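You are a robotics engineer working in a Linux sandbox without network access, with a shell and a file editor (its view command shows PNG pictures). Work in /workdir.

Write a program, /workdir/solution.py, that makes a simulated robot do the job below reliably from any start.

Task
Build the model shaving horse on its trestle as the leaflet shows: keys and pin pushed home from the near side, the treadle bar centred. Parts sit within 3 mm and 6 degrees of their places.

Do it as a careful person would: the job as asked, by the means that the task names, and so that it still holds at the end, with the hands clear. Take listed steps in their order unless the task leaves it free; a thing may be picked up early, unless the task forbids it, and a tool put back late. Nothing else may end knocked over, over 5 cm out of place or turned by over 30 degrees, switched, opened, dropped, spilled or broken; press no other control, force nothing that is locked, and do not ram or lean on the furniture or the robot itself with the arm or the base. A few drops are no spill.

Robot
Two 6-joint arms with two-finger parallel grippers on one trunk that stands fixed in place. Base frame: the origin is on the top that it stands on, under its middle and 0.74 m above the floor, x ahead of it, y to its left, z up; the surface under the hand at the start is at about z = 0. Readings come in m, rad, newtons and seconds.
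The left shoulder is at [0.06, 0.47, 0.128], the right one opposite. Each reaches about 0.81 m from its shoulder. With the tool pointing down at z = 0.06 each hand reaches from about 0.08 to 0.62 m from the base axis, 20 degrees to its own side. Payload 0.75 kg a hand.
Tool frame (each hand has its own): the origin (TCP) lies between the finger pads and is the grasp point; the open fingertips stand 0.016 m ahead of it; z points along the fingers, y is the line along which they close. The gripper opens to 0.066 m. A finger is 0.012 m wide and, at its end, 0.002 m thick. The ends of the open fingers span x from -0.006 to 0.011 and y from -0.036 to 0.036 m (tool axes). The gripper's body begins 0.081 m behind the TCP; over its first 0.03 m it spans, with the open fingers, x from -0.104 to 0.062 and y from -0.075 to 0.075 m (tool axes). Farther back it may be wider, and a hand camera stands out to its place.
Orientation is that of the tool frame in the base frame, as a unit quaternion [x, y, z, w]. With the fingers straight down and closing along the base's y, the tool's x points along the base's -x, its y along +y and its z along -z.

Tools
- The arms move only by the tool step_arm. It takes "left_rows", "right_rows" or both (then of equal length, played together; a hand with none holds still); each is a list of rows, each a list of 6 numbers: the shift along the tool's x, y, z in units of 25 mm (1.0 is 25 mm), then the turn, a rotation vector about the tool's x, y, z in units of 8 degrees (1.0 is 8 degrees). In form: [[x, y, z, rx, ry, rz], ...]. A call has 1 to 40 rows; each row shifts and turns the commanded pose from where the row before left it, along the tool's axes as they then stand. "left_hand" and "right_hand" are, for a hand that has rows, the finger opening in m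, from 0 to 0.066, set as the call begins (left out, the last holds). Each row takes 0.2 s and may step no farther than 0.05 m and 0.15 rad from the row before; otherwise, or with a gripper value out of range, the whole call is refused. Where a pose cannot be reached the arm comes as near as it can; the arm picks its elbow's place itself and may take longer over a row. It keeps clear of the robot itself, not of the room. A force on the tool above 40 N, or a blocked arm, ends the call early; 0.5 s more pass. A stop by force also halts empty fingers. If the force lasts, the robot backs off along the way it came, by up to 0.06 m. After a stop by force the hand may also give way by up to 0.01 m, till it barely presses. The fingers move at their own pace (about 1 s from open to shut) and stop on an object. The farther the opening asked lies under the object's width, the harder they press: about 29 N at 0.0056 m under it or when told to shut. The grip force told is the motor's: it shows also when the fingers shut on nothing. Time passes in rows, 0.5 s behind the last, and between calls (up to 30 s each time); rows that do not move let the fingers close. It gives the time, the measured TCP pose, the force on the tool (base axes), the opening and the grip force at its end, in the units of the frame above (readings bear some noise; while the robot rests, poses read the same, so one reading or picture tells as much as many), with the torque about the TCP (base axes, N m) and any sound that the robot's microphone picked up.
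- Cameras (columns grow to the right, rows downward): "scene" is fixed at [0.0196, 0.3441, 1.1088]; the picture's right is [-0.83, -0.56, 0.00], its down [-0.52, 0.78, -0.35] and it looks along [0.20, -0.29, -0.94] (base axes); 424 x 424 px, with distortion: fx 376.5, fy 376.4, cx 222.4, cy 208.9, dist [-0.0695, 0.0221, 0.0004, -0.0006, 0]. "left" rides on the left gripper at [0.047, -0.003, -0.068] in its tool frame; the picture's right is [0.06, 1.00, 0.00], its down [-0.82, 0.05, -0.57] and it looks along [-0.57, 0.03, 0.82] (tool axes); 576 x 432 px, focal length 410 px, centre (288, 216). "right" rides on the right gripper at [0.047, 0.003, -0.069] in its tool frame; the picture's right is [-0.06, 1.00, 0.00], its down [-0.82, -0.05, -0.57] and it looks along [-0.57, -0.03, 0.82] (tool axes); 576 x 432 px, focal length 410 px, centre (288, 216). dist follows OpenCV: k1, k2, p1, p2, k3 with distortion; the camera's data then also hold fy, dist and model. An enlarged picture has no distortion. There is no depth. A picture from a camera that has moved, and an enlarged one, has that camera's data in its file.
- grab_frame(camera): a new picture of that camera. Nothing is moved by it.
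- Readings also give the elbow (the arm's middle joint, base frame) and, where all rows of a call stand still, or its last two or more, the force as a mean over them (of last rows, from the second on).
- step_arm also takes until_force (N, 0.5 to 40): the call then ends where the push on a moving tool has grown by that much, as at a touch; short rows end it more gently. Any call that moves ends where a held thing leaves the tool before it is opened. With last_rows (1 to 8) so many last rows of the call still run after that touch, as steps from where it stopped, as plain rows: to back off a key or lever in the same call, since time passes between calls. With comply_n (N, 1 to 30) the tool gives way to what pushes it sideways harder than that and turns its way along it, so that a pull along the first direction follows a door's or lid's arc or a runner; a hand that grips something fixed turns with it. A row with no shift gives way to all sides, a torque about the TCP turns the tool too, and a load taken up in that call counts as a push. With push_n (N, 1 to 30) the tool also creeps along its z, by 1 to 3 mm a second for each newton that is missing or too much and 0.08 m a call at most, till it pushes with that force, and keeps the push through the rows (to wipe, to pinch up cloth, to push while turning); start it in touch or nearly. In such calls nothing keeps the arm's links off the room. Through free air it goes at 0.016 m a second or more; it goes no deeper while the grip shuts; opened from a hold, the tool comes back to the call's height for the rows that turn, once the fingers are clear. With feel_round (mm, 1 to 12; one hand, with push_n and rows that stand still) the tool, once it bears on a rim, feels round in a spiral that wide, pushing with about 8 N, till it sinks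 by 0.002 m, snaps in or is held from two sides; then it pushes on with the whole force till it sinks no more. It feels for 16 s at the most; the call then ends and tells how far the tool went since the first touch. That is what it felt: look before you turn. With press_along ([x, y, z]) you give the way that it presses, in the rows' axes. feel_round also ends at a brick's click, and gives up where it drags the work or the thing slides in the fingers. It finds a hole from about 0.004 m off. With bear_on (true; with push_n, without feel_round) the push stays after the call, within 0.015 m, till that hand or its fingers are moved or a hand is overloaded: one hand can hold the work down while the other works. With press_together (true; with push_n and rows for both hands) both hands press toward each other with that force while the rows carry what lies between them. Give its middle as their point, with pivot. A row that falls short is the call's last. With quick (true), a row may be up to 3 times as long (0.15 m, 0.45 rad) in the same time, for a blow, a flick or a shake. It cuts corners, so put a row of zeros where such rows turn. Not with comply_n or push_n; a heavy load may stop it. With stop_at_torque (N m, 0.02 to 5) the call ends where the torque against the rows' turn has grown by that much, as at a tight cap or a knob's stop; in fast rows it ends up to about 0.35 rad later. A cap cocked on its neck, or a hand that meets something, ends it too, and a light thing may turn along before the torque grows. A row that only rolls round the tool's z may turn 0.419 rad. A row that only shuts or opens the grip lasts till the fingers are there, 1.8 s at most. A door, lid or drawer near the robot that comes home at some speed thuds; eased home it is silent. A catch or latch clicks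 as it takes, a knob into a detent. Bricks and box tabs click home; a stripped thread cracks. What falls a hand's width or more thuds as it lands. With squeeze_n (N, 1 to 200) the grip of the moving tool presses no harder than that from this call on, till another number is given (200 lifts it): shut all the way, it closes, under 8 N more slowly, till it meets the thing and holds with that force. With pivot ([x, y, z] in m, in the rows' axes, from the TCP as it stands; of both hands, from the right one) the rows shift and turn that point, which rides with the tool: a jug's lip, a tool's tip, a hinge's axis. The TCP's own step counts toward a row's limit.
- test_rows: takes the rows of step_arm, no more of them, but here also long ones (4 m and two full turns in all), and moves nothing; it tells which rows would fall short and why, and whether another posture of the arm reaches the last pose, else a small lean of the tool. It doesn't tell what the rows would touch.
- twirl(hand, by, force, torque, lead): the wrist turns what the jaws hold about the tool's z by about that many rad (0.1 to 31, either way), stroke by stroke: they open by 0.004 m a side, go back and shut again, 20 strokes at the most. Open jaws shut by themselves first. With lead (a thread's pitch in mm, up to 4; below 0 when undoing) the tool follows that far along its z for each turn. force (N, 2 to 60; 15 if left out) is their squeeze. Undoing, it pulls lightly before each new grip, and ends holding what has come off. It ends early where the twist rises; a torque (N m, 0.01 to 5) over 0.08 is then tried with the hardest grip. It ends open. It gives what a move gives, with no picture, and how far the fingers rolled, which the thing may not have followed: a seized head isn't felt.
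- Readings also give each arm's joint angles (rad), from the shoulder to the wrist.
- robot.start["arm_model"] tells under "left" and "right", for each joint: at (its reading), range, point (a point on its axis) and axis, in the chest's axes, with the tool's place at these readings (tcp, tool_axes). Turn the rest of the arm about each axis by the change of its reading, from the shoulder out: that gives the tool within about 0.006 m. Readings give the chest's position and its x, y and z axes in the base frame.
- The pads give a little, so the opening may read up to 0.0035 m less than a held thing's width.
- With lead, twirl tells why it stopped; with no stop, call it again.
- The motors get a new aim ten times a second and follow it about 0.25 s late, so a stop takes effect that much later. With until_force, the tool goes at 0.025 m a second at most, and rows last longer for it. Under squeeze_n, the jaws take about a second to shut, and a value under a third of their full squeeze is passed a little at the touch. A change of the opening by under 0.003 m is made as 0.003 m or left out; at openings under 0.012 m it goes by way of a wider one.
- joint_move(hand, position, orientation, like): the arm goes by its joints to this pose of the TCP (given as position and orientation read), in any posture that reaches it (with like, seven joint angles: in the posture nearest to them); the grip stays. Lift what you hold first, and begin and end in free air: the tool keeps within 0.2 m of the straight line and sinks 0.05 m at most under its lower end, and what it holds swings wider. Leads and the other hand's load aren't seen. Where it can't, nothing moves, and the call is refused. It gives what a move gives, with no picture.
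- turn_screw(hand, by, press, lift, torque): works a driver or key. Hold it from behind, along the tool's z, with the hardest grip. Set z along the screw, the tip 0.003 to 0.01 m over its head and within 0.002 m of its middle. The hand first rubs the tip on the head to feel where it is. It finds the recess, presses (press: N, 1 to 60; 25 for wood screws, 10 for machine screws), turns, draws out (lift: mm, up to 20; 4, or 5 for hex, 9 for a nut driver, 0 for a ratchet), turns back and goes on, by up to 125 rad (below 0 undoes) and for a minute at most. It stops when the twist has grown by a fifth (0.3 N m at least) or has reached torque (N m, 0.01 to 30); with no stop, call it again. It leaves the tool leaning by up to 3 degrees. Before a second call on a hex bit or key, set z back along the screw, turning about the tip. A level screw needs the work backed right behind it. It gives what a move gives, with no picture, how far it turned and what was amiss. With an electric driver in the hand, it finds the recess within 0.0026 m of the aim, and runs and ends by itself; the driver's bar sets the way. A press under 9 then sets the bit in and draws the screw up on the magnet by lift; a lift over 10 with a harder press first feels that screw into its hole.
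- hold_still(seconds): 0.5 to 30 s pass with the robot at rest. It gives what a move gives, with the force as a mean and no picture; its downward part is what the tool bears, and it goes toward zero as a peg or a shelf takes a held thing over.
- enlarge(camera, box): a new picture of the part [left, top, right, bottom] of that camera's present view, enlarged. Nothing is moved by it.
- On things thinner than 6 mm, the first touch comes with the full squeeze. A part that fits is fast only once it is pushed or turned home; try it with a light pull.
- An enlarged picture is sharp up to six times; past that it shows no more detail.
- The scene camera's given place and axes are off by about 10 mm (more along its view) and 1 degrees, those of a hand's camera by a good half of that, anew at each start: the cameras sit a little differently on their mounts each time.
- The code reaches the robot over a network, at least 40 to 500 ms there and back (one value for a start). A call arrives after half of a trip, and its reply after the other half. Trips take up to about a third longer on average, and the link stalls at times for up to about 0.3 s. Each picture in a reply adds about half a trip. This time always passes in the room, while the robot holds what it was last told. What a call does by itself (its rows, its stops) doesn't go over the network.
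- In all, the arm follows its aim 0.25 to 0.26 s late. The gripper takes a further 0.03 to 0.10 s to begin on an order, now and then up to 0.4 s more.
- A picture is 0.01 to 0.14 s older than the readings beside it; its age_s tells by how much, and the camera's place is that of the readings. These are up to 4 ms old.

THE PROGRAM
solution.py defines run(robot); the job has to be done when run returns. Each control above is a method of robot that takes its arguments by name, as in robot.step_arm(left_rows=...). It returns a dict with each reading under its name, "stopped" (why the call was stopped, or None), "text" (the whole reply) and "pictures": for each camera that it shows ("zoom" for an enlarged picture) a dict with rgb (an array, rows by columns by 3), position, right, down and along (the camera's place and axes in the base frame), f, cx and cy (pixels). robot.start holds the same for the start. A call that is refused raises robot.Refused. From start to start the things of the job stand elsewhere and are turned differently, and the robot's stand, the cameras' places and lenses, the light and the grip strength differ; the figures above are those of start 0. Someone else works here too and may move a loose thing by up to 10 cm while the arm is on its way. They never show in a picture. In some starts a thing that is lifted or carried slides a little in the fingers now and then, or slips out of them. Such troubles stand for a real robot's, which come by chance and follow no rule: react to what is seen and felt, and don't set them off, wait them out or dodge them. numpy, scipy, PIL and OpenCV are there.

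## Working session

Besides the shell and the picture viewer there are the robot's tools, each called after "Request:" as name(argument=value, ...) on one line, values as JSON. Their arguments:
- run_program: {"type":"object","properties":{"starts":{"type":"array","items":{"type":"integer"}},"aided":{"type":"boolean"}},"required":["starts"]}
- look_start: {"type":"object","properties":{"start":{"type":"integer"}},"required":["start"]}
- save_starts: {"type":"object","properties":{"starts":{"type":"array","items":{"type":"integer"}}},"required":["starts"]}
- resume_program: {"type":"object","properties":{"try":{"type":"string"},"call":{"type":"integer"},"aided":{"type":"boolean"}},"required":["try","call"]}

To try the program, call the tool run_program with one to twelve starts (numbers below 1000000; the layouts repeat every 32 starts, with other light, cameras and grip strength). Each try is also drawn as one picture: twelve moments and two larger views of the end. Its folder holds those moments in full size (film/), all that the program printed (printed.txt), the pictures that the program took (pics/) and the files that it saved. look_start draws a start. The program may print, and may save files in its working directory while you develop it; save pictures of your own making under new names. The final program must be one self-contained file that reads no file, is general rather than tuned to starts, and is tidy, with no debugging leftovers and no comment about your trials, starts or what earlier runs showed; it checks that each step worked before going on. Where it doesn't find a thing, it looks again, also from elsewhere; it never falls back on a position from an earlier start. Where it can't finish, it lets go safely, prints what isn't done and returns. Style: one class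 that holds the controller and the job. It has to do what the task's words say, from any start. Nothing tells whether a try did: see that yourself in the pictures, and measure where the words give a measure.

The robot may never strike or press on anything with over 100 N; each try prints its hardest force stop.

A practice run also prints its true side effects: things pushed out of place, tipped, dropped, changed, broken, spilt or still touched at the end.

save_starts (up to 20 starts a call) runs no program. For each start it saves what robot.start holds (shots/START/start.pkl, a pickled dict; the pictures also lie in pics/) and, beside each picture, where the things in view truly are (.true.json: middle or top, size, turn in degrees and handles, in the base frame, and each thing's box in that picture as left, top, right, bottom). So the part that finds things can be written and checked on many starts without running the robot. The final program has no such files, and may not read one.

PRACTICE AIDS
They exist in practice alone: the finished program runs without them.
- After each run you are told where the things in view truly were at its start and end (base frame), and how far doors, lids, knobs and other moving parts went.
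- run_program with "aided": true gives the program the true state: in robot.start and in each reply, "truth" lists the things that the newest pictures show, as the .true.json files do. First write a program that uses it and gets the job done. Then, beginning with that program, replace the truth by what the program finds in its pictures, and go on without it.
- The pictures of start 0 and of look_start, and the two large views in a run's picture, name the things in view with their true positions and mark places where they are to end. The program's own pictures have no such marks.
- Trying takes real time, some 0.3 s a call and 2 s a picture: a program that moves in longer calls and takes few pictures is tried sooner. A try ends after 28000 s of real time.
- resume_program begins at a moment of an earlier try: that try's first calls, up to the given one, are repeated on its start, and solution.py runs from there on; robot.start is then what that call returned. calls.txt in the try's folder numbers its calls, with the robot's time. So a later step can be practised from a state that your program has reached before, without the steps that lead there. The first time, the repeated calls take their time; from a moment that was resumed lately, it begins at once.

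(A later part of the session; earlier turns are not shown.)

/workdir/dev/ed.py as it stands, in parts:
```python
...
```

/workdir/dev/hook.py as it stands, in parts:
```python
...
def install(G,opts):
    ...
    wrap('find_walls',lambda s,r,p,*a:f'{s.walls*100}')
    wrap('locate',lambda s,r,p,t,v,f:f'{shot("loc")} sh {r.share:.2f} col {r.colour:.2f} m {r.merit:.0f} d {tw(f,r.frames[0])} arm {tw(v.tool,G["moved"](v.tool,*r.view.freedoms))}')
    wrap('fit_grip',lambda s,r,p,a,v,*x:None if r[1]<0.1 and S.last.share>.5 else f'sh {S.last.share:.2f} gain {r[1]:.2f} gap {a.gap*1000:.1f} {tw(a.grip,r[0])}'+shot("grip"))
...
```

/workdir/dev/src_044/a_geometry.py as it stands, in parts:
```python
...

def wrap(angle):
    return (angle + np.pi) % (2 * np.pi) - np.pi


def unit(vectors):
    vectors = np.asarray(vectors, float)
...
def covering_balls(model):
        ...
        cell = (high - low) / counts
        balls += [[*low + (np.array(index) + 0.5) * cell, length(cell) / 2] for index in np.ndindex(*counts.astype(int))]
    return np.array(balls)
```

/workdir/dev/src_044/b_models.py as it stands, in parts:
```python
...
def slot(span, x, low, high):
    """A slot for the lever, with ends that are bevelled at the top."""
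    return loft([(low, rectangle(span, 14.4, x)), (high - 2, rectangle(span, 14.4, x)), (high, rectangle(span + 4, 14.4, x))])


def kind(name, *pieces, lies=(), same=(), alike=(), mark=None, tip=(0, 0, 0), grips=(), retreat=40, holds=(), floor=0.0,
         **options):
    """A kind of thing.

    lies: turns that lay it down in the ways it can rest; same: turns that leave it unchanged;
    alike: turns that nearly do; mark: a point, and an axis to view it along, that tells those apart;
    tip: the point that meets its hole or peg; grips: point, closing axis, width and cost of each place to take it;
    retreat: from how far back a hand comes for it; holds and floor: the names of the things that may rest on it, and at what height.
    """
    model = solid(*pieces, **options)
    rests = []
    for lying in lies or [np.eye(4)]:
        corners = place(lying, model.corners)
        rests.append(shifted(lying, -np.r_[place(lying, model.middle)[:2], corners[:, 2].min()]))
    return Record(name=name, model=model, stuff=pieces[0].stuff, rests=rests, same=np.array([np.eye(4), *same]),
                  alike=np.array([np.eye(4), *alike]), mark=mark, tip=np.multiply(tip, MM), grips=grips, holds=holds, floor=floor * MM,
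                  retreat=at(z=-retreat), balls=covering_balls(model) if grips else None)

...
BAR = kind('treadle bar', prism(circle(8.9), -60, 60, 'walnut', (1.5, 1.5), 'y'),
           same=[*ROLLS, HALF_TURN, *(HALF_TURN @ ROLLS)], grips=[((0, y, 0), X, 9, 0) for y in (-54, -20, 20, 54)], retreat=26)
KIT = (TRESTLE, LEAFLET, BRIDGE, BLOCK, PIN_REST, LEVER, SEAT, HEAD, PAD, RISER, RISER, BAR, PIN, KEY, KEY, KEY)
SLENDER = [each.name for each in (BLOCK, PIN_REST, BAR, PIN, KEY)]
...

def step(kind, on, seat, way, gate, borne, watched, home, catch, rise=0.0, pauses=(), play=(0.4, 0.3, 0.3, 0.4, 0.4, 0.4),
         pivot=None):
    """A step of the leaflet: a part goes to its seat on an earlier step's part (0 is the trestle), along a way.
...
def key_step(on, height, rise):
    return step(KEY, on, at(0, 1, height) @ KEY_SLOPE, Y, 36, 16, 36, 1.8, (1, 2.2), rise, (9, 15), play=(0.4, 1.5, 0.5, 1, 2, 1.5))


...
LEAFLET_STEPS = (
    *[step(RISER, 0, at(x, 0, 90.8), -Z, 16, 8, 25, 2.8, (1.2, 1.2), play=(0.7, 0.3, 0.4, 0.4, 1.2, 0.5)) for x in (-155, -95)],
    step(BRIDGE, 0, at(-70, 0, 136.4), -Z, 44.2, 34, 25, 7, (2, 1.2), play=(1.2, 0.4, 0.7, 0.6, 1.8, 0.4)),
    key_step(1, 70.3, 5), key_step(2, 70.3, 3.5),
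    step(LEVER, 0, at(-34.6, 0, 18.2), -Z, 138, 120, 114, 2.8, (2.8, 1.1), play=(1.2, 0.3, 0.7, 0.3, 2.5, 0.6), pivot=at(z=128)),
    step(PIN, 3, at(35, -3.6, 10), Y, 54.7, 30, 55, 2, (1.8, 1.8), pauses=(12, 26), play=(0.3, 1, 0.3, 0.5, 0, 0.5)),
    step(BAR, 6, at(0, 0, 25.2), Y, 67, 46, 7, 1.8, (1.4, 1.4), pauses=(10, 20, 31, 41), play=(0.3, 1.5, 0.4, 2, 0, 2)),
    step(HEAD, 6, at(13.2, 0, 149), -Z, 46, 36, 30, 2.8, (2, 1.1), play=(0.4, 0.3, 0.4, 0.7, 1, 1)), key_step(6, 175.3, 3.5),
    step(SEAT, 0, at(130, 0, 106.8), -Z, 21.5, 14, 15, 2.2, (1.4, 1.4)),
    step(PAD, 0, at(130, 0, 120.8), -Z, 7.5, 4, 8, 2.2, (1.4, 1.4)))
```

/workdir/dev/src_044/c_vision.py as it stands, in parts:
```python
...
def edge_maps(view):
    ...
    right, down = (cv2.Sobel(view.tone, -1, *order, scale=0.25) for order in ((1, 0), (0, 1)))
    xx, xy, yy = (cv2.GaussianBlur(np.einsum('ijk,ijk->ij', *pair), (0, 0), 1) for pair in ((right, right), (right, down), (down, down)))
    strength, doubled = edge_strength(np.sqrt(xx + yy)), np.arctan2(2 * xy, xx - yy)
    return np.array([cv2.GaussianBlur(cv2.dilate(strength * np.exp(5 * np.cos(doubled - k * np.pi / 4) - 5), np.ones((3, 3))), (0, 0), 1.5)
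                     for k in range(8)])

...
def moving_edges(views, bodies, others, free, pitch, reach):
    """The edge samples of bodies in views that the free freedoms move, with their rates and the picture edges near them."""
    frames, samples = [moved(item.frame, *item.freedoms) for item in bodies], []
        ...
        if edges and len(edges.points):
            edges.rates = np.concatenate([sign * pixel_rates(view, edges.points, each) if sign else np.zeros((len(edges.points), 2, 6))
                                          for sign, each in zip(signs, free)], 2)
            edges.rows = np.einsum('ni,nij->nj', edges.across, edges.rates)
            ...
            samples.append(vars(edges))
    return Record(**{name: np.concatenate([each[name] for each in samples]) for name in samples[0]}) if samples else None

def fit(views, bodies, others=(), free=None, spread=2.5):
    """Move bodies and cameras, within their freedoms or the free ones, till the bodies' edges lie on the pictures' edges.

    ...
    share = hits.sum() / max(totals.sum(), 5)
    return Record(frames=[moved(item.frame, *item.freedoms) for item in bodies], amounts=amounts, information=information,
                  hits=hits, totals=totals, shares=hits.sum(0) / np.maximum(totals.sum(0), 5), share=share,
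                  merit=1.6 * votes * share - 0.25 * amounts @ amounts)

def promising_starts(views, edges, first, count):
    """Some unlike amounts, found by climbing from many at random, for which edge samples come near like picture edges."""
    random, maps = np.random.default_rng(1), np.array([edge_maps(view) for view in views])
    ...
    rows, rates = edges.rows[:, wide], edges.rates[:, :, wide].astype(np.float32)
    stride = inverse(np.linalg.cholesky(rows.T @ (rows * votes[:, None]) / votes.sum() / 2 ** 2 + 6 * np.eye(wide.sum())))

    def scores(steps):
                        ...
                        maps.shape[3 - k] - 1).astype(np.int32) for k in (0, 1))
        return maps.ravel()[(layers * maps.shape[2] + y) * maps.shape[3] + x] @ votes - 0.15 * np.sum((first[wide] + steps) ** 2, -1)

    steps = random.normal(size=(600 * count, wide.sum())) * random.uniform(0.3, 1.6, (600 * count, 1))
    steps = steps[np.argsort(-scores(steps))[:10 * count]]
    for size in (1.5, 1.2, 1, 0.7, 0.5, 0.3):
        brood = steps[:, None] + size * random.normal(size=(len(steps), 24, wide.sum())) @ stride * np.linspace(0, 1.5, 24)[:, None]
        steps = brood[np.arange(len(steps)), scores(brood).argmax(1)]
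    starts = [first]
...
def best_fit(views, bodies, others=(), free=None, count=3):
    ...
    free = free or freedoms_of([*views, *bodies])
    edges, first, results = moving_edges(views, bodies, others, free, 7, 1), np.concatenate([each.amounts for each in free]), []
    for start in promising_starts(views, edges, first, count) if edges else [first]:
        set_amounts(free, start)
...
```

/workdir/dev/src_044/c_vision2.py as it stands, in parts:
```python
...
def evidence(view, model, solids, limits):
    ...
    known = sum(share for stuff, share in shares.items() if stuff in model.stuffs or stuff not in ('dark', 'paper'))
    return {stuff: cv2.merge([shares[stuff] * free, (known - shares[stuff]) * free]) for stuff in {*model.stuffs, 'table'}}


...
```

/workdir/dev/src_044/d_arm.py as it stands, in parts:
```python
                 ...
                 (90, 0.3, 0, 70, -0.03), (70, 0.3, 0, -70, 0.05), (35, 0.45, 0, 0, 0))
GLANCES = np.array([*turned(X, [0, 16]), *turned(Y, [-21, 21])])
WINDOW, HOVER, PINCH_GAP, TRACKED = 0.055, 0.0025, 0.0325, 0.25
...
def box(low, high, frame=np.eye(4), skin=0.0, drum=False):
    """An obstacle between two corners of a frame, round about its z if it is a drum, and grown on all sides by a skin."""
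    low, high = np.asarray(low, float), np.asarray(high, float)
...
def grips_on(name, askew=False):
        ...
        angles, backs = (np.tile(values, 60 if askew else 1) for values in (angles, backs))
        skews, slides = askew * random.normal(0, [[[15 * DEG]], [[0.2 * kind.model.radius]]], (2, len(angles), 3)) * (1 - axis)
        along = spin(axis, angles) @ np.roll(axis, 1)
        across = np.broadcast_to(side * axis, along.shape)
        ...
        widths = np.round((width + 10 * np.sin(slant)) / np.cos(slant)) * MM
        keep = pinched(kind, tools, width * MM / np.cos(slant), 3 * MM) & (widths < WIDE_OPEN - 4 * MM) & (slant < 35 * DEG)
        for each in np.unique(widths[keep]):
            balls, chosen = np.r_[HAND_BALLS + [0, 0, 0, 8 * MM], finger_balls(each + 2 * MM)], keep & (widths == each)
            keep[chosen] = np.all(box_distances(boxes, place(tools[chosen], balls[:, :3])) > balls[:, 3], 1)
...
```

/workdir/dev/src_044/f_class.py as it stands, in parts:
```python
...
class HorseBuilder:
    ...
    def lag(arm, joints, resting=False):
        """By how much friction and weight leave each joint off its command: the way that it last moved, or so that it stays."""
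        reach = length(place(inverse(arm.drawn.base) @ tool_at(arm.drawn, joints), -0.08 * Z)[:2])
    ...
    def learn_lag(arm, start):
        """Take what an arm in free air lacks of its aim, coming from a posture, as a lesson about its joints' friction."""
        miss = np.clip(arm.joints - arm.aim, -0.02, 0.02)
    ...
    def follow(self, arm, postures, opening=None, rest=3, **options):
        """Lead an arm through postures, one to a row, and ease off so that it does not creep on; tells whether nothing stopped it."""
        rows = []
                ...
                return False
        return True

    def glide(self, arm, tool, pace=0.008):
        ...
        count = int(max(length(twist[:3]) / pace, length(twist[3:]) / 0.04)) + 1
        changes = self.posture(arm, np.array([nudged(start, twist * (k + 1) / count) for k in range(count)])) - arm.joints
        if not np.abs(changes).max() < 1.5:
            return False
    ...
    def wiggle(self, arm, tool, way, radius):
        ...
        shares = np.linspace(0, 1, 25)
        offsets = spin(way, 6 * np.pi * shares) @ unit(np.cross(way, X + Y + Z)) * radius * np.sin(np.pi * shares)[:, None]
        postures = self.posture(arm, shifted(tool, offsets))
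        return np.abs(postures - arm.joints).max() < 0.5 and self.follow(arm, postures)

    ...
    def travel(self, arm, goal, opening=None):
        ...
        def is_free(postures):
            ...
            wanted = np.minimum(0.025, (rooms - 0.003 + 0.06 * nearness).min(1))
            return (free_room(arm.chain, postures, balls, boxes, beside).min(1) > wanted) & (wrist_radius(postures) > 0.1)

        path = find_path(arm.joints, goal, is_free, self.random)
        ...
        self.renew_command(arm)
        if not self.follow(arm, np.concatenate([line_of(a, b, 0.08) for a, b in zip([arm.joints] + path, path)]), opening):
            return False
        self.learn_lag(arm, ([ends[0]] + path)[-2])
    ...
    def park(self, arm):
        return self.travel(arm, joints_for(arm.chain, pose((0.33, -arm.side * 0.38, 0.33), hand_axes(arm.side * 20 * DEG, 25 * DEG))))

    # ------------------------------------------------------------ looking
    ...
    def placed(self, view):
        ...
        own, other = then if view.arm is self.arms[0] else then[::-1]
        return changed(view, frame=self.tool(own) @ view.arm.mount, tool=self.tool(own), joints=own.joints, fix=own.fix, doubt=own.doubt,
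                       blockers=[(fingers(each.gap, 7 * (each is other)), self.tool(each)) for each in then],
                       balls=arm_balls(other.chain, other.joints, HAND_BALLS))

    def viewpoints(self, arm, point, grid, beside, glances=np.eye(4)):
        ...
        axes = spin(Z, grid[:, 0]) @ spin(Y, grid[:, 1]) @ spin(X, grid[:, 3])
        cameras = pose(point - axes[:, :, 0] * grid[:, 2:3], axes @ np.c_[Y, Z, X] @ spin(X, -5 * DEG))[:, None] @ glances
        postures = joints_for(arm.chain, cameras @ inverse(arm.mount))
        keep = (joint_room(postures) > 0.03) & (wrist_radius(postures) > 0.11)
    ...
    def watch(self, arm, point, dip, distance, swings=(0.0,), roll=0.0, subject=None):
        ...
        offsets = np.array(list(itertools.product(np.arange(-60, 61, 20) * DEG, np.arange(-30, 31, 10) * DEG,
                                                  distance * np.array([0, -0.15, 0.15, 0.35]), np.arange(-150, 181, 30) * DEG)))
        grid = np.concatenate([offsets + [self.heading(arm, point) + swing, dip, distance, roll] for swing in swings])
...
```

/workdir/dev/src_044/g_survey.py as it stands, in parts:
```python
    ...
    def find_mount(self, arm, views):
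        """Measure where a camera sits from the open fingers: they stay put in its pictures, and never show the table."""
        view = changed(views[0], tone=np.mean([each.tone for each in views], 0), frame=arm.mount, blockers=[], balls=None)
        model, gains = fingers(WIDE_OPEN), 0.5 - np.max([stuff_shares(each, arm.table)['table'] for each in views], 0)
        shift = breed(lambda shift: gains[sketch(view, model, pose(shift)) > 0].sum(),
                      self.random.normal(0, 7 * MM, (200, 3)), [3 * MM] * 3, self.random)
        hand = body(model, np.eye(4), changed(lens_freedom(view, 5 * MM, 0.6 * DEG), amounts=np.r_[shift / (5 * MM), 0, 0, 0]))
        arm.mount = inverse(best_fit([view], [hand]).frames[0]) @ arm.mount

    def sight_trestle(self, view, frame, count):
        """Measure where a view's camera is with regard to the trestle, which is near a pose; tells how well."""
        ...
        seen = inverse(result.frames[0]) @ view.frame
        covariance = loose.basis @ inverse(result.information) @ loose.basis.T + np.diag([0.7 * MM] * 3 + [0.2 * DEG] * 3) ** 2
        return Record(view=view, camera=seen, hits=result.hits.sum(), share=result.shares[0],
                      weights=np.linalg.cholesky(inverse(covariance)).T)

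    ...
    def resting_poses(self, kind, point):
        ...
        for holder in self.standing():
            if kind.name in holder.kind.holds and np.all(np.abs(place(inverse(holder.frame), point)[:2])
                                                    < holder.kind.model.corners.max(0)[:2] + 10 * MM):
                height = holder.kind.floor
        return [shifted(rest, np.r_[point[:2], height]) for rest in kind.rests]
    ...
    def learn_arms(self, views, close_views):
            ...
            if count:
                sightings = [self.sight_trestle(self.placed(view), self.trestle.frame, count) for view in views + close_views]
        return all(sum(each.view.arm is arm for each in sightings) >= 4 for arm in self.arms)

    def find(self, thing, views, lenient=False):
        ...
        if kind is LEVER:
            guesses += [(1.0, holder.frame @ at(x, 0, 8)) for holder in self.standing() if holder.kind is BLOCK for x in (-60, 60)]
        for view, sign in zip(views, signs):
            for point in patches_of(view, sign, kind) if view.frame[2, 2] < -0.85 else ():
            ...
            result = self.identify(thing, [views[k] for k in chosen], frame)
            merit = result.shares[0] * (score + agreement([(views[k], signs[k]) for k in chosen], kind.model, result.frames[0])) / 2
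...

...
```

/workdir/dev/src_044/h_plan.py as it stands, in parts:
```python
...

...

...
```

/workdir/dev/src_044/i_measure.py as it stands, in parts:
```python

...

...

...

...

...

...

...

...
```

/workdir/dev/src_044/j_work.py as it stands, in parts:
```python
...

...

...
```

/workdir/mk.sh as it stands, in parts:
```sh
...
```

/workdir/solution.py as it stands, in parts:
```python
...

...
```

```bash
cd /workdir && cat > /tmp/t1.py <<'EOF'
import sys; sys.path.insert(0,'/workdir/dev')
from ed import *
A,B,C,C2,D,F,G,H,I,J='a_geometry b_models c_vision c_vision2 d_arm f_class g_survey h_plan i_measure j_work'.split()
sub(A,'''def wrap(angle):
    return (angle + np.pi) % (2 * np.pi) - np.pi


''','')
sub(A,'''        balls += [[*low + (np.array(index) + 0.5) * cell, length(cell) / 2] for index in np.ndindex(*counts.astype(int))]''',
'''        balls += [[*low + np.add(index, 0.5) * cell, length(cell) / 2] for index in np.ndindex(*counts.astype(int))]''')
between(B,'def kind(name','    model = solid(*pieces, **options)','''def kind(name, *pieces, lies=(), same=(), alike=(), mark=None, tip=(0, 0, 0), grips=(), retreat=40, holds=(), floor=0.0,
         **options):
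    """A kind of thing.

    lies: turns that lay it down in the ways it can rest
    same, alike: turns that leave it unchanged, and turns that nearly do
    mark: a point, and an axis to view it along, that tells the alike ones apart
    tip: the point that meets its hole or peg
    grips: point, closing axis, width and cost of each place to take it
    retreat: from how far back a hand comes for it
    holds, floor: the names of the things that may rest on it, and at what height
    """
''')
sub(B,'''mark=mark, tip=np.multiply(tip, MM), grips=grips, holds=holds, floor=floor * MM,
                  retreat=at''','''mark=mark, tip=np.multiply(tip, MM), grips=grips, holds=holds,
                  floor=floor * MM, retreat=at''')
sub(B,'''def step(kind, on, seat, way, gate, borne, watched, home, catch, rise=0.0, pauses=(), play=(0.4, 0.3, 0.3, 0.4, 0.4, 0.4),
         pivot=None):''','''def step(kind, on, seat, way, gate, borne, watched, home, catch, rise=0.0, pauses=(),
         play=(0.4, 0.3, 0.3, 0.4, 0.4, 0.4), pivot=None):''')
sub(B,'''(2, 1.1), play=(0.4, 0.3, 0.4, 0.7, 1, 1)), key_step(6, 175.3, 3.5),''','''(2, 1.1), play=(0.4, 0.3, 0.4, 0.7, 1, 1)),
    key_step(6, 175.3, 3.5),''')
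sub(B,'''key_step(1, 70.3, 5), key_step(2, 70.3, 3.5),''','''key_step(1, 70.3, 5),
    key_step(2, 70.3, 3.5),''')
sub(C,'''    xx, xy, yy = (cv2.GaussianBlur(np.einsum('ijk,ijk->ij', *pair), (0, 0), 1) for pair in ((right, right), (right, down), (down, down)))''',
'''    xx, xy, yy = (cv2.GaussianBlur(np.einsum('ijk,ijk->ij', *pair), (0, 0), 1)
                  for pair in ((right, right), (right, down), (down, down)))''')
sub(C,'''    return np.array([cv2.GaussianBlur(cv2.dilate(strength * np.exp(5 * np.cos(doubled - k * np.pi / 4) - 5), np.ones((3, 3))), (0, 0), 1.5)
                     for k in range(8)])''','''    layers = [strength * np.exp(5 * np.cos(doubled - k * np.pi / 4) - 5) for k in range(8)]
    return np.array([cv2.GaussianBlur(cv2.dilate(layer, np.ones((3, 3))), (0, 0), 1.5) for layer in layers])''')
sub(C,'"""The edge samples of bodies in views that the free freedoms move, with their rates and the picture edges near them."""',
 '"""The samples of the bodies\' edges that the free freedoms move, with their rates and the picture edges nearby."""')
sub(C,'''            edges.rates = np.concatenate([sign * pixel_rates(view, edges.points, each) if sign else np.zeros((len(edges.points), 2, 6))
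''','''            still = np.zeros((len(edges.points), 2, 6))
            edges.rates = np.concatenate([sign * pixel_rates(view, edges.points, each) if sign else still
''')
sub(C,'''    return Record(**{name: np.concatenate([each[name] for each in samples]) for name in samples[0]}) if samples else None''',
'''    if not samples:
        return None
    return Record(**{name: np.concatenate([each[name] for each in samples]) for name in samples[0]})''')
sub(C,'"""Move bodies and cameras, within their freedoms or the free ones, till the bodies\' edges lie on the pictures\' edges.',
 '"""Move bodies and cameras, within their freedoms or the free ones, till the bodies\' edges lie on the pictures\'.')
sub(C,'''amounts=amounts, information=information,
                  hits=hits, totals=totals, shares=hits.sum(0) / np.maximum(totals.sum(0), 5), share=share,
                  merit=''','''amounts=amounts,
                  information=information, hits=hits, totals=totals, share=share,
                  shares=hits.sum(0) / np.maximum(totals.sum(0), 5), merit=''')
sub(C,'"""Some unlike amounts, found by climbing from many at random, for which edge samples come near like picture edges."""',
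 '"""Some unlike amounts, climbed to from many at random, for which edge samples come near like picture edges."""')
sub(C,'''    stride = inverse(np.linalg.cholesky(rows.T @ (rows * votes[:, None]) / votes.sum() / 2 ** 2 + 6 * np.eye(wide.sum())))
''','''    ways = wide.sum()
    stride = inverse(np.linalg.cholesky(rows.T @ (rows * votes[:, None]) / votes.sum() / 2 ** 2 + 6 * np.eye(ways)))
''')
sub(C,'''        return maps.ravel()[(layers * maps.shape[2] + y) * maps.shape[3] + x] @ votes - 0.15 * np.sum((first[wide] + steps) ** 2, -1)
''','''        nearness = maps.ravel()[(layers * maps.shape[2] + y) * maps.shape[3] + x]
        return nearness @ votes - 0.15 * np.sum((first[wide] + steps) ** 2, -1)
''')
sub(C,'size=(600 * count, wide.sum())','size=(600 * count, ways)')
sub(C,'''        brood = steps[:, None] + size * random.normal(size=(len(steps), 24, wide.sum())) @ stride * np.linspace(0, 1.5, 24)[:, None]
''','''        scatter = size * random.normal(size=(len(steps), 24, ways)) @ stride
        brood = steps[:, None] + scatter * np.linspace(0, 1.5, 24)[:, None]
''')
sub(C,'''    edges, first, results = moving_edges(views, bodies, others, free, 7, 1), np.concatenate([each.amounts for each in free]), []
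''','''    first, results = np.concatenate([each.amounts for each in free]), []
    edges = moving_edges(views, bodies, others, free, 7, 1)
''')
sub(C2,'''    return {stuff: cv2.merge([shares[stuff] * free, (known - shares[stuff]) * free]) for stuff in {*model.stuffs, 'table'}}''',
'''    return {stuff: cv2.merge([shares[stuff] * free, (known - shares[stuff]) * free])
            for stuff in {*model.stuffs, 'table'}}''')
sub(D,'"""An obstacle between two corners of a frame, round about its z if it is a drum, and grown on all sides by a skin."""',
 '"""An obstacle between two corners of a frame, round about its z if it is a drum, and grown by a skin."""')
sub(D,'''        skews, slides = askew * random.normal(0, [[[15 * DEG]], [[0.2 * kind.model.radius]]], (2, len(angles), 3)) * (1 - axis)
''','''        spreads = [[[15 * DEG]], [[0.2 * kind.model.radius]]]
        skews, slides = askew * random.normal(0, spreads, (2, len(angles), 3)) * (1 - axis)
''')
sub(D,'''        keep = pinched(kind, tools, width * MM / np.cos(slant), 3 * MM) & (widths < WIDE_OPEN - 4 * MM) & (slant < 35 * DEG)
''','''        keep = pinched(kind, tools, width * MM / np.cos(slant), 3 * MM)
        keep &= (widths < WIDE_OPEN - 4 * MM) & (slant < 35 * DEG)
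''')
sub(F,'"""By how much friction and weight leave each joint off its command: the way that it last moved, or so that it stays."""',
 '"""How far friction and weight leave each joint off its command, after its last move or when it is to rest."""')
sub(F,'"""Take what an arm in free air lacks of its aim, coming from a posture, as a lesson about its joints\' friction."""',
 '"""Learn the joints\' friction from what an arm in free air, coming from a posture, lacks of its aim."""')
sub(F,'"""Lead an arm through postures, one to a row, and ease off so that it does not creep on; tells whether nothing stopped it."""',
 '"""Lead an arm through postures and ease off so that it does not creep on; tells whether nothing stopped it."""')
sub(F,'''        changes = self.posture(arm, np.array([nudged(start, twist * (k + 1) / count) for k in range(count)])) - arm.joints
''','''        tools = np.array([nudged(start, twist * (k + 1) / count) for k in range(count)])
        changes = self.posture(arm, tools) - arm.joints
''')
sub(F,'''        offsets = spin(way, 6 * np.pi * shares) @ unit(np.cross(way, X + Y + Z)) * radius * np.sin(np.pi * shares)[:, None]
        postures = self.posture(arm, shifted(tool, offsets))
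''','''        ring = spin(way, 6 * np.pi * shares) @ unit(np.cross(way, X + Y + Z))
        postures = self.posture(arm, shifted(tool, ring * radius * np.sin(np.pi * shares)[:, None]))
''')
sub(F,'''            return (free_room(arm.chain, postures, balls, boxes, beside).min(1) > wanted) & (wrist_radius(postures) > 0.1)
''','''            room = free_room(arm.chain, postures, balls, boxes, beside).min(1)
            return (room > wanted) & (wrist_radius(postures) > 0.1)
''')
sub(F,'''        if not self.follow(arm, np.concatenate([line_of(a, b, 0.08) for a, b in zip([arm.joints] + path, path)]), opening):
''','''        lines = [line_of(a, b, 0.08) for a, b in zip([arm.joints] + path, path)]
        if not self.follow(arm, np.concatenate(lines), opening):
''')
sub(F,'''        return self.travel(arm, joints_for(arm.chain, pose((0.33, -arm.side * 0.38, 0.33), hand_axes(arm.side * 20 * DEG, 25 * DEG))))
''','''        """Take an arm up and aside, out of the other's way; tells whether it got there."""
        tool = pose((0.33, -arm.side * 0.38, 0.33), hand_axes(arm.side * 20 * DEG, 25 * DEG))
        return self.travel(arm, joints_for(arm.chain, tool))
''')
sub(F,'''joints=own.joints, fix=own.fix, doubt=own.doubt,
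                       blockers=[(fingers(each.gap, 7 * (each is other)), self.tool(each)) for each in then],
                       balls=arm_balls(other.chain, other.joints, HAND_BALLS))''','''joints=own.joints,
                       fix=own.fix, doubt=own.doubt, balls=arm_balls(other.chain, other.joints, HAND_BALLS),
                       blockers=[(fingers(each.gap, 7 * (each is other)), self.tool(each)) for each in then])''')
sub(F,'''        cameras = pose(point - axes[:, :, 0] * grid[:, 2:3], axes @ np.c_[Y, Z, X] @ spin(X, -5 * DEG))[:, None] @ glances
''','''        facing = pose(point - axes[:, :, 0] * grid[:, 2:3], axes @ np.c_[Y, Z, X] @ spin(X, -5 * DEG))
        cameras = facing[:, None] @ glances
''')
sub(F,'''                                                  distance * np.array([0, -0.15, 0.15, 0.35]), np.arange(-150, 181, 30) * DEG)))''',
'''                                                  distance * np.array([0, -0.15, 0.15, 0.35]), CAMERA_ROLLS)))''')
sub(D,'GLANCES = np','CAMERA_ROLLS = np.arange(-150, 181, 30) * DEG\nGLANCES = np')
sub(I,'(0.17, 0.23, 0.31, 0.42), np.arange(-150, 181, 30) * DEG)))','(0.17, 0.23, 0.31, 0.42), CAMERA_ROLLS)))')
between(G,'        """Measure where a camera sits','        shift = breed(','''        """Measure where a camera sits by the open fingers, which stay put in its pictures and never show the table."""
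        mean = np.mean([each.tone for each in views], 0)
        view, model = changed(views[0], tone=mean, frame=arm.mount, blockers=[], balls=None), fingers(WIDE_OPEN)
        gains = 0.5 - np.max([stuff_shares(each, arm.table)['table'] for each in views], 0)
''')
sub(G,'''        hand = body(model, np.eye(4), changed(lens_freedom(view, 5 * MM, 0.6 * DEG), amounts=np.r_[shift / (5 * MM), 0, 0, 0]))
        arm.mount = inverse(best_fit([view], [hand]).frames[0]) @ arm.mount

    def sight_trestle(self, view, frame, count):''','''        loose = changed(lens_freedom(view, 5 * MM, 0.6 * DEG), amounts=np.r_[shift / (5 * MM), 0, 0, 0])
        arm.mount = inverse(best_fit([view], [body(model, np.eye(4), loose)]).frames[0]) @ arm.mount

    @staticmethod
    def sight_trestle(view, frame, count):''')
sub(G,'''        covariance = loose.basis @ inverse(result.information) @ loose.basis.T + np.diag([0.7 * MM] * 3 + [0.2 * DEG] * 3) ** 2
''','''        covariance = loose.basis @ inverse(result.information) @ loose.basis.T
        covariance += np.diag([0.7 * MM] * 3 + [0.2 * DEG] * 3) ** 2
''')
sub(G,'''            if kind.name in holder.kind.holds and np.all(np.abs(place(inverse(holder.frame), point)[:2])
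                                                    < holder.kind.model.corners.max(0)[:2] + 10 * MM):
''','''            beyond = np.abs(place(inverse(holder.frame), point)) - holder.kind.model.corners.max(0)
            if kind.name in holder.kind.holds and beyond[:2].max() < 10 * MM:
''')
sub(G,'''                sightings = [self.sight_trestle(self.placed(view), self.trestle.frame, count) for view in views + close_views]''',
'''                sightings = [self.sight_trestle(self.placed(view), self.trestle.frame, count)
                             for view in views + close_views]''')
sub(G,'''            guesses += [(1.0, holder.frame @ at(x, 0, 8)) for holder in self.standing() if holder.kind is BLOCK for x in (-60, 60)]''',
'''            guesses += [(1.0, holder.frame @ at(x, 0, 8))
                        for holder in self.standing() if holder.kind is BLOCK for x in (-60, 60)]''')
sub(G,'''            merit = result.shares[0] * (score + agreement([(views[k], signs[k]) for k in chosen], kind.model, result.frames[0])) / 2
''','''            colour = agreement([(views[k], signs[k]) for k in chosen], kind.model, result.frames[0])
            merit = result.shares[0] * (score + colour) / 2
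''')
sub(G,'''            places = np.multiply(SURVEY_PLACES, [1, -arm.side]) + self.random.normal(0, scatter, (len(SURVEY_PLACES), 2))
            views += self.survey(arm, places)
''','''            places = np.multiply(SURVEY_PLACES, [1, -arm.side])
            views += self.survey(arm, places + self.random.normal(0, scatter, places.shape))
''')
sub(G,'''            start = cover_colour(views, self.signs(views, self.trestle, riders), TRESTLE.model, self.random) if attempt else before
''','''            start = before
            if attempt:
                start = cover_colour(views, self.signs(views, self.trestle, riders), TRESTLE.model, self.random)
''')
sub(G,'''        return sorted((self.locate(thing, view, each) for each in look_alikes(thing.kind, frame)), key=lambda each: -each.merit)''',
'''        results = [self.locate(thing, view, each) for each in look_alikes(thing.kind, frame)]
        return sorted(results, key=lambda each: -each.merit)''')
sub(G,'''            results = max([results, *others], key=lambda each: each[0].there * each[0].merit * (1 + 0.15 * (each is results)))''',
'''            results = max([results, *others],
                          key=lambda each: each[0].there * each[0].merit * (1 + 0.15 * (each is results)))''')
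sub(G,'''        if not self.watch(arm, point, (30 if abs(axis[2]) < 0.7 else 70) * DEG, 0.19, [swing, swing + np.pi], subject=thing):
''','''        dip = (30 if abs(axis[2]) < 0.7 else 70) * DEG
        if not self.watch(arm, point, dip, 0.19, [swing, swing + np.pi], subject=thing):
''')
sub(H,'''        postures, costs = self.ease(arm, np.stack([tools, tools @ thing.kind.retreat, shifted(tools, lead), shifted(tools, lead / 2)]), fitting)
        for width, (stage, shut) in itertools.product(np.unique(widths), ((0, False), (1, False), (0, True), (2, True), (3, True))):
''','''        stages = np.stack([tools, tools @ thing.kind.retreat, shifted(tools, lead), shifted(tools, lead / 2)])
        postures, costs = self.ease(arm, stages, fitting)
        checks = ((0, False), (1, False), (0, True), (2, True), (3, True))
        for width, (stage, shut) in itertools.product(np.unique(widths), checks):
''')
sub(H,'''        strokes, grips, frames = [], grips_on(thing.kind.name), thing.frame @ inverse(step.kind.same[thing.stroke.home]) @ step.kind.same
''','''        strokes, grips, side = [], grips_on(thing.kind.name), thing.stroke.side
        frames = thing.frame @ inverse(step.kind.same[thing.stroke.home]) @ step.kind.same
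''')
sub(H,'self.stroke(arm, thing, step, thing.stroke.side, thing.depth, end, taking','self.stroke(arm, thing, step, side, thing.depth, end, taking')
sub(H,'''        rests = rests or [frame @ turn for rest in kind.rests for frame in look_alikes(kind, rest) for turn in kind.same]
''','''        rests = rests or np.concatenate([frame @ kind.same for rest in kind.rests for frame in look_alikes(kind, rest)])
''')
sub(H,'"""The spot that is cheapest for all the legs, each an arm and its grips: the cost, the pose and the first grip."""',
 '"""The cost, pose and first grip of the spot that is cheapest for all the legs, each an arm and its grips."""')
sub(H,'''        legs = [(arm, some_grips(grips, np.argsort(grips.costs)[:min(60, np.isfinite(grips.costs).sum())])) for arm, grips in legs]''',
'''        legs = [(arm, some_grips(grips, np.argsort(grips.costs)[:min(60, np.isfinite(grips.costs).sum())]))
                for arm, grips in legs]''')
sub(H,'''        return [(arm, changed(grips, costs=np.min([each.costs for each in strokes if each.arm is arm], 0))) for arm in self.arms]''',
'''        return [(arm, changed(grips, costs=np.min([each.costs for each in strokes if each.arm is arm], 0)))
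                for arm in self.arms]''')
sub(H,'''grip=some_grips(grips, [best]), stroke=changed(stroke, home=stroke.homes[best]))]''','''grip=some_grips(grips, [best]),
                        stroke=changed(stroke, home=stroke.homes[best]))]''')
sub(H,'''                cost, _, grip = self.best_spot(thing, spots, [(arm, changed(grips, costs=taking[arm.name] + grips.costs)), leg])
''','''                first_leg = (arm, changed(grips, costs=taking[arm.name] + grips.costs))
                cost, _, grip = self.best_spot(thing, spots, [first_leg, leg])
''')
sub(H,'"""The cost, arm, pose of the tool in the part\'s frame and shift with which to draw a flat part to where it is easily taken."""',
 '"""The cost, arm, tool pose on the part and shift with which to draw a flat part to where it can be taken."""')
sub(H,'''tool=presses.tools[best], shift=(frames''','''tool=presses.tools[best],
                                shift=(frames''')
sub(I,'# ------------------------------------------------------------ measuring hands, parts and the model against each other','# ------------------------------------------------------------ measuring hands and parts against the model')
sub(I,'''        return changed(view, freedoms=[freedom(view.tool[:3, 3], 3 * MM * view.doubt * scale, 1 * DEG * view.doubt * scale)])''',
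'''        doubt = view.doubt * scale
        return changed(view, freedoms=[freedom(view.tool[:3, 3], 3 * MM * doubt, 1 * DEG * doubt)])''')
sub(I,'''MM * np.array([2 * slide, 0.6 * tilt, 2 * slide]), DEG * np.array([tilt, 2.5 * slide, tilt]),
                       tool[:3, :3])''','''MM * np.array([2 * slide, 0.6 * tilt, 2 * slide]),
                       DEG * np.array([tilt, 2.5 * slide, tilt]), tool[:3, :3])''')
sub(I,'"""Fit a resting part near a pose to a view; the result also holds the fitted view, and tells if the part is there."""',
 '"""Fit a resting part near a pose to a view; the result also holds that view and tells if the part is there."""')
sub(I,'''        level = min(np.abs(frame[2, :3] - rest[2, :3]).max() for rest in thing.kind.rests) < 0.06 or len(thing.kind.same) > 2
''','''        tilt = min(np.abs(frame[2, :3] - rest[2, :3]).max() for rest in thing.kind.rests)
        level = tilt < 0.06 or len(thing.kind.same) > 2
''')
sub(I,'''        return changed(result, view=view, colour=colour, there=result.share > 0.4 and colour > 0.25 - 6 * max(result.share - 0.6, 0))''',
'''        return changed(result, view=view, there=result.share > 0.4 and colour > 0.25 - 6 * max(result.share - 0.6, 0))''')
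sub('dev/hook.py',' col {r.colour:.2f}',' there {r.there}')
sub(I,'''            return [body(arm.load.kind.model, shifted(view.tool @ arm.grip, sunk * MM * down), self.grip_freedom(arm, slide, tilt))]''',
'''            frame = shifted(view.tool @ arm.grip, sunk * MM * down)
            return [body(arm.load.kind.model, frame, self.grip_freedom(arm, slide, tilt))]''')
sub(I,'''            if best is None or (result.merit > 1.05 * best.merit and (not sunk or result.share > best.share + sunk / 200)):
''','''            if best is None or (result.merit > 1.05 * best.merit
                                and (not sunk or result.share > best.share + sunk / 200)):
''')
sub(I,'"""Bodies for the trestle, which may have moved or been pushed across, and the built parts, each with its play."""',
 '"""Bodies for the trestle, which may have moved or been pushed across, and the built parts with their play."""')
sub(I,'''                play.amounts = np.clip(np.linalg.pinv(play.basis) @ twist_between(frame @ step.pivot, last @ step.pivot), -3, 3)
''','''                twist = twist_between(frame @ step.pivot, last @ step.pivot)
                play.amounts = np.clip(np.linalg.pinv(play.basis) @ twist, -3, 3)
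''')
sub(I,'"""Fit the arms, what is built and a part that is held or in its hole to views; tells whether all was recognised.',
 '"""Fit the arms, what is built and a part that is held or in its hole to views; tells if all was recognised.')
sub(I,'''        play, hole = np.maximum(2 * step.play, np.r_[step.way ** 2 * 5 * MM, 0, 0, 0]), place(self.on_way(thing.stroke, 0), model.middle)
''','''        play = np.maximum(2 * step.play, np.r_[step.way ** 2 * 5 * MM, 0, 0, 0])
        hole = place(self.on_way(thing.stroke, 0), model.middle)
''')
sub(I,'''            results.append(best_fit(views, [body(model, self.on_way(thing.stroke, depth, 0.0), loose)], others, count=2))
            results[-1].depth = self.depth_of(thing.stroke, results[-1].frames[0])
        best = max(results, key=lambda each: each.merit - min(abs(each.depth - thing.depth) / (4 * MM), 3) - 9 * (each.depth < -6 * MM))
''','''            result = best_fit(views, [body(model, self.on_way(thing.stroke, depth, 0.0), loose)], others, count=2)
            result.depth = self.depth_of(thing.stroke, result.frames[0])
            result.merit -= min(abs(result.depth - thing.depth) / (4 * MM), 3) + 9 * (result.depth < -6 * MM)
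            results.append(result)
        best = max(results, key=lambda each: each.merit)
''')
sub(I,'"""Measure a held part, if wished or needed from both stands of the arm that looks on; tells whether all was recognised."""',
 '"""Measure a held part, if wished or needed from both of the onlooker\'s stands; tells whether that worked."""')
sub(I,'''        first = self.arms[(int(middle[1] < 0) + thing.failures) % 2]
''','''        first = self.arms[(int(middle[1] < 0) + thing.failures) % 2]
        dip = (20 if thing.kind is BAR else 75 if thing.kind is KEY else 50) * DEG
''')
sub(I,'(20 if thing.kind is BAR else 75 if thing.kind is KEY else 50) * DEG, 0.24','dip, 0.24')
sub(I,'"""How much a view tells of a part at a pose with regard to what is built, as information on a twist at the focus."""',
 '"""How much a view tells of a part\'s pose against what is built, as information on a twist at the focus."""')
sub(I,'''        bias = block_diag(np.outer(sight, sight) * 0.015 ** 2, -skew(unit(sight)) @ skew(unit(sight)) * (0.35 * MM) ** 2)
''','''        cross = skew(unit(sight))
        bias = block_diag(np.outer(sight, sight) * 0.015 ** 2, -cross @ cross * (0.35 * MM) ** 2)
''')
sub(I,'''        numbers, cameras, stands = self.viewpoints(arm, focus, grid, (centres.reshape(-1, 3), np.tile(radii, len(centres))), GLANCES)
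        costs = (2 * grid[numbers, 2] + 0.02 / joint_room(stands) - 2 * np.sum(cameras[:, :3, 2] * unit(focus - cameras[:, :3, 3]), 1)
''','''        beside = (centres.reshape(-1, 3), np.tile(radii, len(centres)))
        numbers, cameras, stands = self.viewpoints(arm, focus, grid, beside, GLANCES)
        squarely = np.sum(cameras[:, :3, 2] * unit(focus - cameras[:, :3, 3]), 1)
        costs = (2 * grid[numbers, 2] + 0.02 / joint_room(stands) - 2 * squarely
''')
sub(I,'''                          blockers=[(fingers(worker.gap, 7), tools[1 + stage]), (fingers(WIDE_OPEN), cameras[k] @ inverse(arm.mount))], **lens)''',
'''                          blockers=[(fingers(worker.gap, 7), tools[1 + stage]),
                                    (fingers(WIDE_OPEN), cameras[k] @ inverse(arm.mount))], **lens)''')
sub(I,'''        costs = (np.tensordot([0.7, 0.3], np.log(np.trace(inverse(both), axis1=-2, axis2=-1)), 1) + (costs + costs[:, None]) / 2
                 + 0.03 * np.abs(stands - stands[:, None]).sum(2))
''','''        doubts = np.tensordot([0.7, 0.3], np.log(np.trace(inverse(both), axis1=-2, axis2=-1)), 1)
        costs = doubts + (costs + costs[:, None]) / 2 + 0.03 * np.abs(stands - stands[:, None]).sum(2)
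''')
sub(J,'''            arm.load, thing.frame, thing.state = None, self.tool(arm) @ arm.grip, 'started' if thing.depth < np.inf else 'lost'
''','''            arm.load, thing.frame = None, self.tool(arm) @ arm.grip
            thing.state = 'started' if thing.depth < np.inf else 'lost'
''')
between(J,'        if not (self.travel(arm, joints_for(arm.chain, anchor.frame','            return True\n        self.withdraw(arm)','''        before = joints_for(arm.chain, anchor.frame @ tool @ arm.retreat)
        if not (self.travel(arm, before, opening) and self.sight(arm, thing)):
            return False
        way = (anchor.frame @ tool)[:3, 2]
        if (self.settle(arm, anchor.frame @ tool @ at(z=-25), way, 1.8 * MM)
                and self.glide(arm, anchor.frame @ tool @ at(z=-5))
                and (self.sight(arm, thing) or thing.state == 'started')
                and self.settle(arm, anchor.frame @ tool, way, tries=2)):
''')
sub(J,'"""Lay a held part on the table, if possible where one of the legs can take it up, and at worst just as it hangs."""',
 '"""Lay a held part on the table, if possible where one of the legs can take it, and at worst as it hangs."""')
sub(J,'''                cost, spot, _ = min([(np.inf, None, None)] + [self.best_spot(thing, spots, [held, *more]) for more in choices],
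                                    key=lambda result: result[0])
''','''                results = [self.best_spot(thing, spots, [held, *more]) for more in choices]
                cost, spot, _ = min([(np.inf, None, None), *results], key=lambda result: result[0])
''')
sub(J,'"""A part\'s depth, how far its tip is off its way, in the trestle\'s axes, and by which angle it is turned off it."""',
 '"""A part\'s depth, how far its tip is off its way, in the trestle\'s axes, and by which angle it is askew."""')
sub(J,'''        return depth, (place(thing.frame, tip) - place(wanted, tip)) @ self.trestle.frame[:3, :3], gap_between(thing.frame, wanted)[1]''',
'''        off = (place(thing.frame, tip) - place(wanted, tip)) @ self.trestle.frame[:3, :3]
        return depth, off, gap_between(thing.frame, wanted)[1]''')
sub(J,'"""Whether a part that may have slid in the fingers can still make its stroke, if anew to any of its home poses."""',
 '"""Whether a part that may have slid in the fingers can still make its stroke, if anew to any home pose."""')
sub(J,'''            first = [shifted(self.on_way(stroke, step.gate + STANDOFF), HEADROOM), self.on_way(stroke, step.gate + HOVER)]''',
'''            first = [shifted(self.on_way(stroke, step.gate + STANDOFF), HEADROOM),
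                     self.on_way(stroke, step.gate + HOVER)]''')
sub(J,'"""Work the held part along its way to its stroke\'s end, measuring it after each move; tells whether it got there."""',
 '"""Work the held part to its stroke\'s end, measuring it after each move; tells whether it got there."""')
sub(J,'''            if stalled and stalls % 2:
''','''            astray = length([*off / step.catch, askew / (3 * DEG)]) > tolerance
            if stalled and stalls % 2:
''')
sub(J,'''depth > step.gate + 2 * HOVER or length([*off / step.catch, askew / (3 * DEG)]) > tolerance):''','''depth > step.gate + 2 * HOVER or astray):''')
sub(J,'''                return self.check(thing, self.both_views(arm, place(thing.frame, thing.kind.tip)), thing.kind is not KEY)
''','''                self.check(thing, self.both_views(arm, place(thing.frame, thing.kind.tip)), thing.kind is not KEY)
                return
''')
sub(J,'''                self.glide(arm, shifted(self.tool(arm), self.way_out(step, stroke.side) * (step.gate + 3 * HOVER - thing.depth)))
''','''                back = self.way_out(step, stroke.side) * (step.gate + 3 * HOVER - thing.depth)
                self.glide(arm, shifted(self.tool(arm), back))
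''')
sub(J,'"""Press a key home with one finger on its head and one behind its tenon; tells whether there is room for that."""',
 '"""Press a key home with one finger on its head and one behind its tenon; tells whether there is room to."""')
sub(J,'''        if finished and abs(depth) < step.home and length(off) < 1.8 * MM + 2 * step.play[0] and askew < 5 * DEG + step.play[4]:
''','''        true = length(off) < 1.8 * MM + 2 * step.play[0] and askew < 5 * DEG + step.play[4]
        if finished and true and abs(depth) < step.home:
''')
sub(J,'true = length(off)','aligned = length(off)'); sub(J,'finished and true and','finished and aligned and')
sub(J,'''            known = [thing for thing in parts if thing.frame is not None] or [thing for thing in parts[:1] if self.search(thing)]
''','''            known = ([thing for thing in parts if thing.frame is not None]
                     or [thing for thing in parts[:1] if self.search(thing)])
''')
sub(J,'''            thing = known[0] if len(known) == 1 else min(known, key=lambda each: self.plan(each, strokes).cost + 3 * each.failures)
''','''            thing = known[0]
            if len(known) > 1:
                thing = min(known, key=lambda each: self.plan(each, strokes).cost + 3 * each.failures)
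''')
sub(B,'''    return loft([(low, rectangle(span, 14.4, x)), (high - 2, rectangle(span, 14.4, x)), (high, rectangle(span + 4, 14.4, x))])''',
'''    shaft = rectangle(span, 14.4, x)
    return loft([(low, shaft), (high - 2, shaft), (high, rectangle(span + 4, 14.4, x))])''')
sub(B,'''(-54, -20, 20, 54)], retreat=26)''','''(-54, -20, 20, 54)],
           retreat=26)''')
sub(B,'''36, 16, 36, 1.8, (1, 2.2), rise, (9, 15), play=''','''36, 16, 36, 1.8, (1, 2.2), rise, (9, 15),
                play=''')
sub(B,'''(1.2, 1.2), play=(0.7, 0.3, 0.4, 0.4, 1.2, 0.5)) for x''','''(1.2, 1.2), play=(0.7, 0.3, 0.4, 0.4, 1.2, 0.5))
      for x''')
sub(B,'''0.3, 2.5, 0.6), pivot=at(z=128)),''','''0.3, 2.5, 0.6),
         pivot=at(z=128)),''')
sub(B,'''pauses=(10, 20, 31, 41), play=''','''pauses=(10, 20, 31, 41),
         play=''')
EOF
python3 /tmp/t1.py && ./mk.sh && awk 'length>120 {printf "%s:%d:%d %s\n", FILENAME, FNR, length, $0}' src/*.py
```

```text
src/c_vision.py:209:122                   shares=hits.sum(0) / np.maximum(totals.sum(0), 5), merit=1.6 * votes * share - 0.25 * amounts @ amounts)
```

```bash
cd /workdir && cat > /tmp/t2.py <<'EOF'
import sys; sys.path.insert(0,'/workdir/dev')
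from ed import *
sub('c_vision','''np.maximum(totals.sum(0), 5), merit=1.6''','''np.maximum(totals.sum(0), 5),
                  merit=1.6''')
between('j_work','    def run(self):','        for arm in self.arms:\n            if arm.load:\n                self.put_down','''    def run(self):
        """Build the model, clear the hands and report."""
        numbers = range(1, len(self.parts))
        try:
            for _ in range(4 if self.explore() else 0):
                if not all(self.build(number) for number in numbers) or self.review():
                    break
        except (self.robot.Refused, ValueError) as error:
            print(f'The work was cut short: {error}')
''')
EOF
python3 /tmp/t2.py && ./mk.sh && tail -32 solution.py && wc solution.py && python3 - <<'EOF'
import random
r=random.SystemRandom(); n=[r.randrange(1000,1000000) for _ in range(32)]
print(n); print([x%32 for x in n]); open('/workdir/dev/fresh.txt','w').write(str(n))
EOF
OMP_NUM_THREADS=1 timeout 200 python3 dev/pl.py 4 25
```

```text
            self.advance(number)
            if sum(thing.failures for thing in self.things) > troubles:
                self.find_trestle()
        return self.in_place(number)

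    def review(self):
        """Measure again all that later work may have shaken loose; tells whether it is still in place."""
        for part in self.built[1:]:
            if any(part.kind is kind for kind in (KEY, PIN, BAR, PAD)):
                part.state = 'started'
                self.check(part, None)
        return len(self.built) == len(self.parts)

    def run(self):
        """Build the model, clear the hands and report."""
        numbers = range(1, len(self.parts))
        try:
            for _ in range(4 if self.explore() else 0):
                if not all(self.build(number) for number in numbers) or self.review():
                    break
        except (self.robot.Refused, ValueError) as error:
            print(f'The work was cut short: {error}')
        for arm in self.arms:
            if arm.load:
                self.put_down(arm)
            self.park(arm)
        missing = [LEAFLET_STEPS[number - 1].kind.name for number in numbers if not self.in_place(number)]
        print('Not in place: ' + ', '.join(missing) + '.' if missing else 'The shaving horse is built.')


def run(robot):
    HorseBuilder(robot).run()
  2367  15543 129969 solution.py
[381413, 257228, 273605, 868808, 335877, 880676, 553928, 586266, 930338, 410655, 675852, 740007, 337449, 586717, 487129, 645910, 946429, 230605, 337642, 740996, 437812, 133211, 878986, 119287, 968699, 475364, 69153, 978929, 890899, 342502, 950359, 194244]
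[5, 12, 5, 8, 5, 4, 8, 26, 2, 31, 12, 7, 9, 29, 25, 22, 29, 13, 10, 4, 20, 27, 10, 23, 27, 4, 1, 17, 19, 6, 23, 4]
4 10key:r19R 28s
25 2ris:l12R **pause10key:r6 **11sea:linf 18s
```

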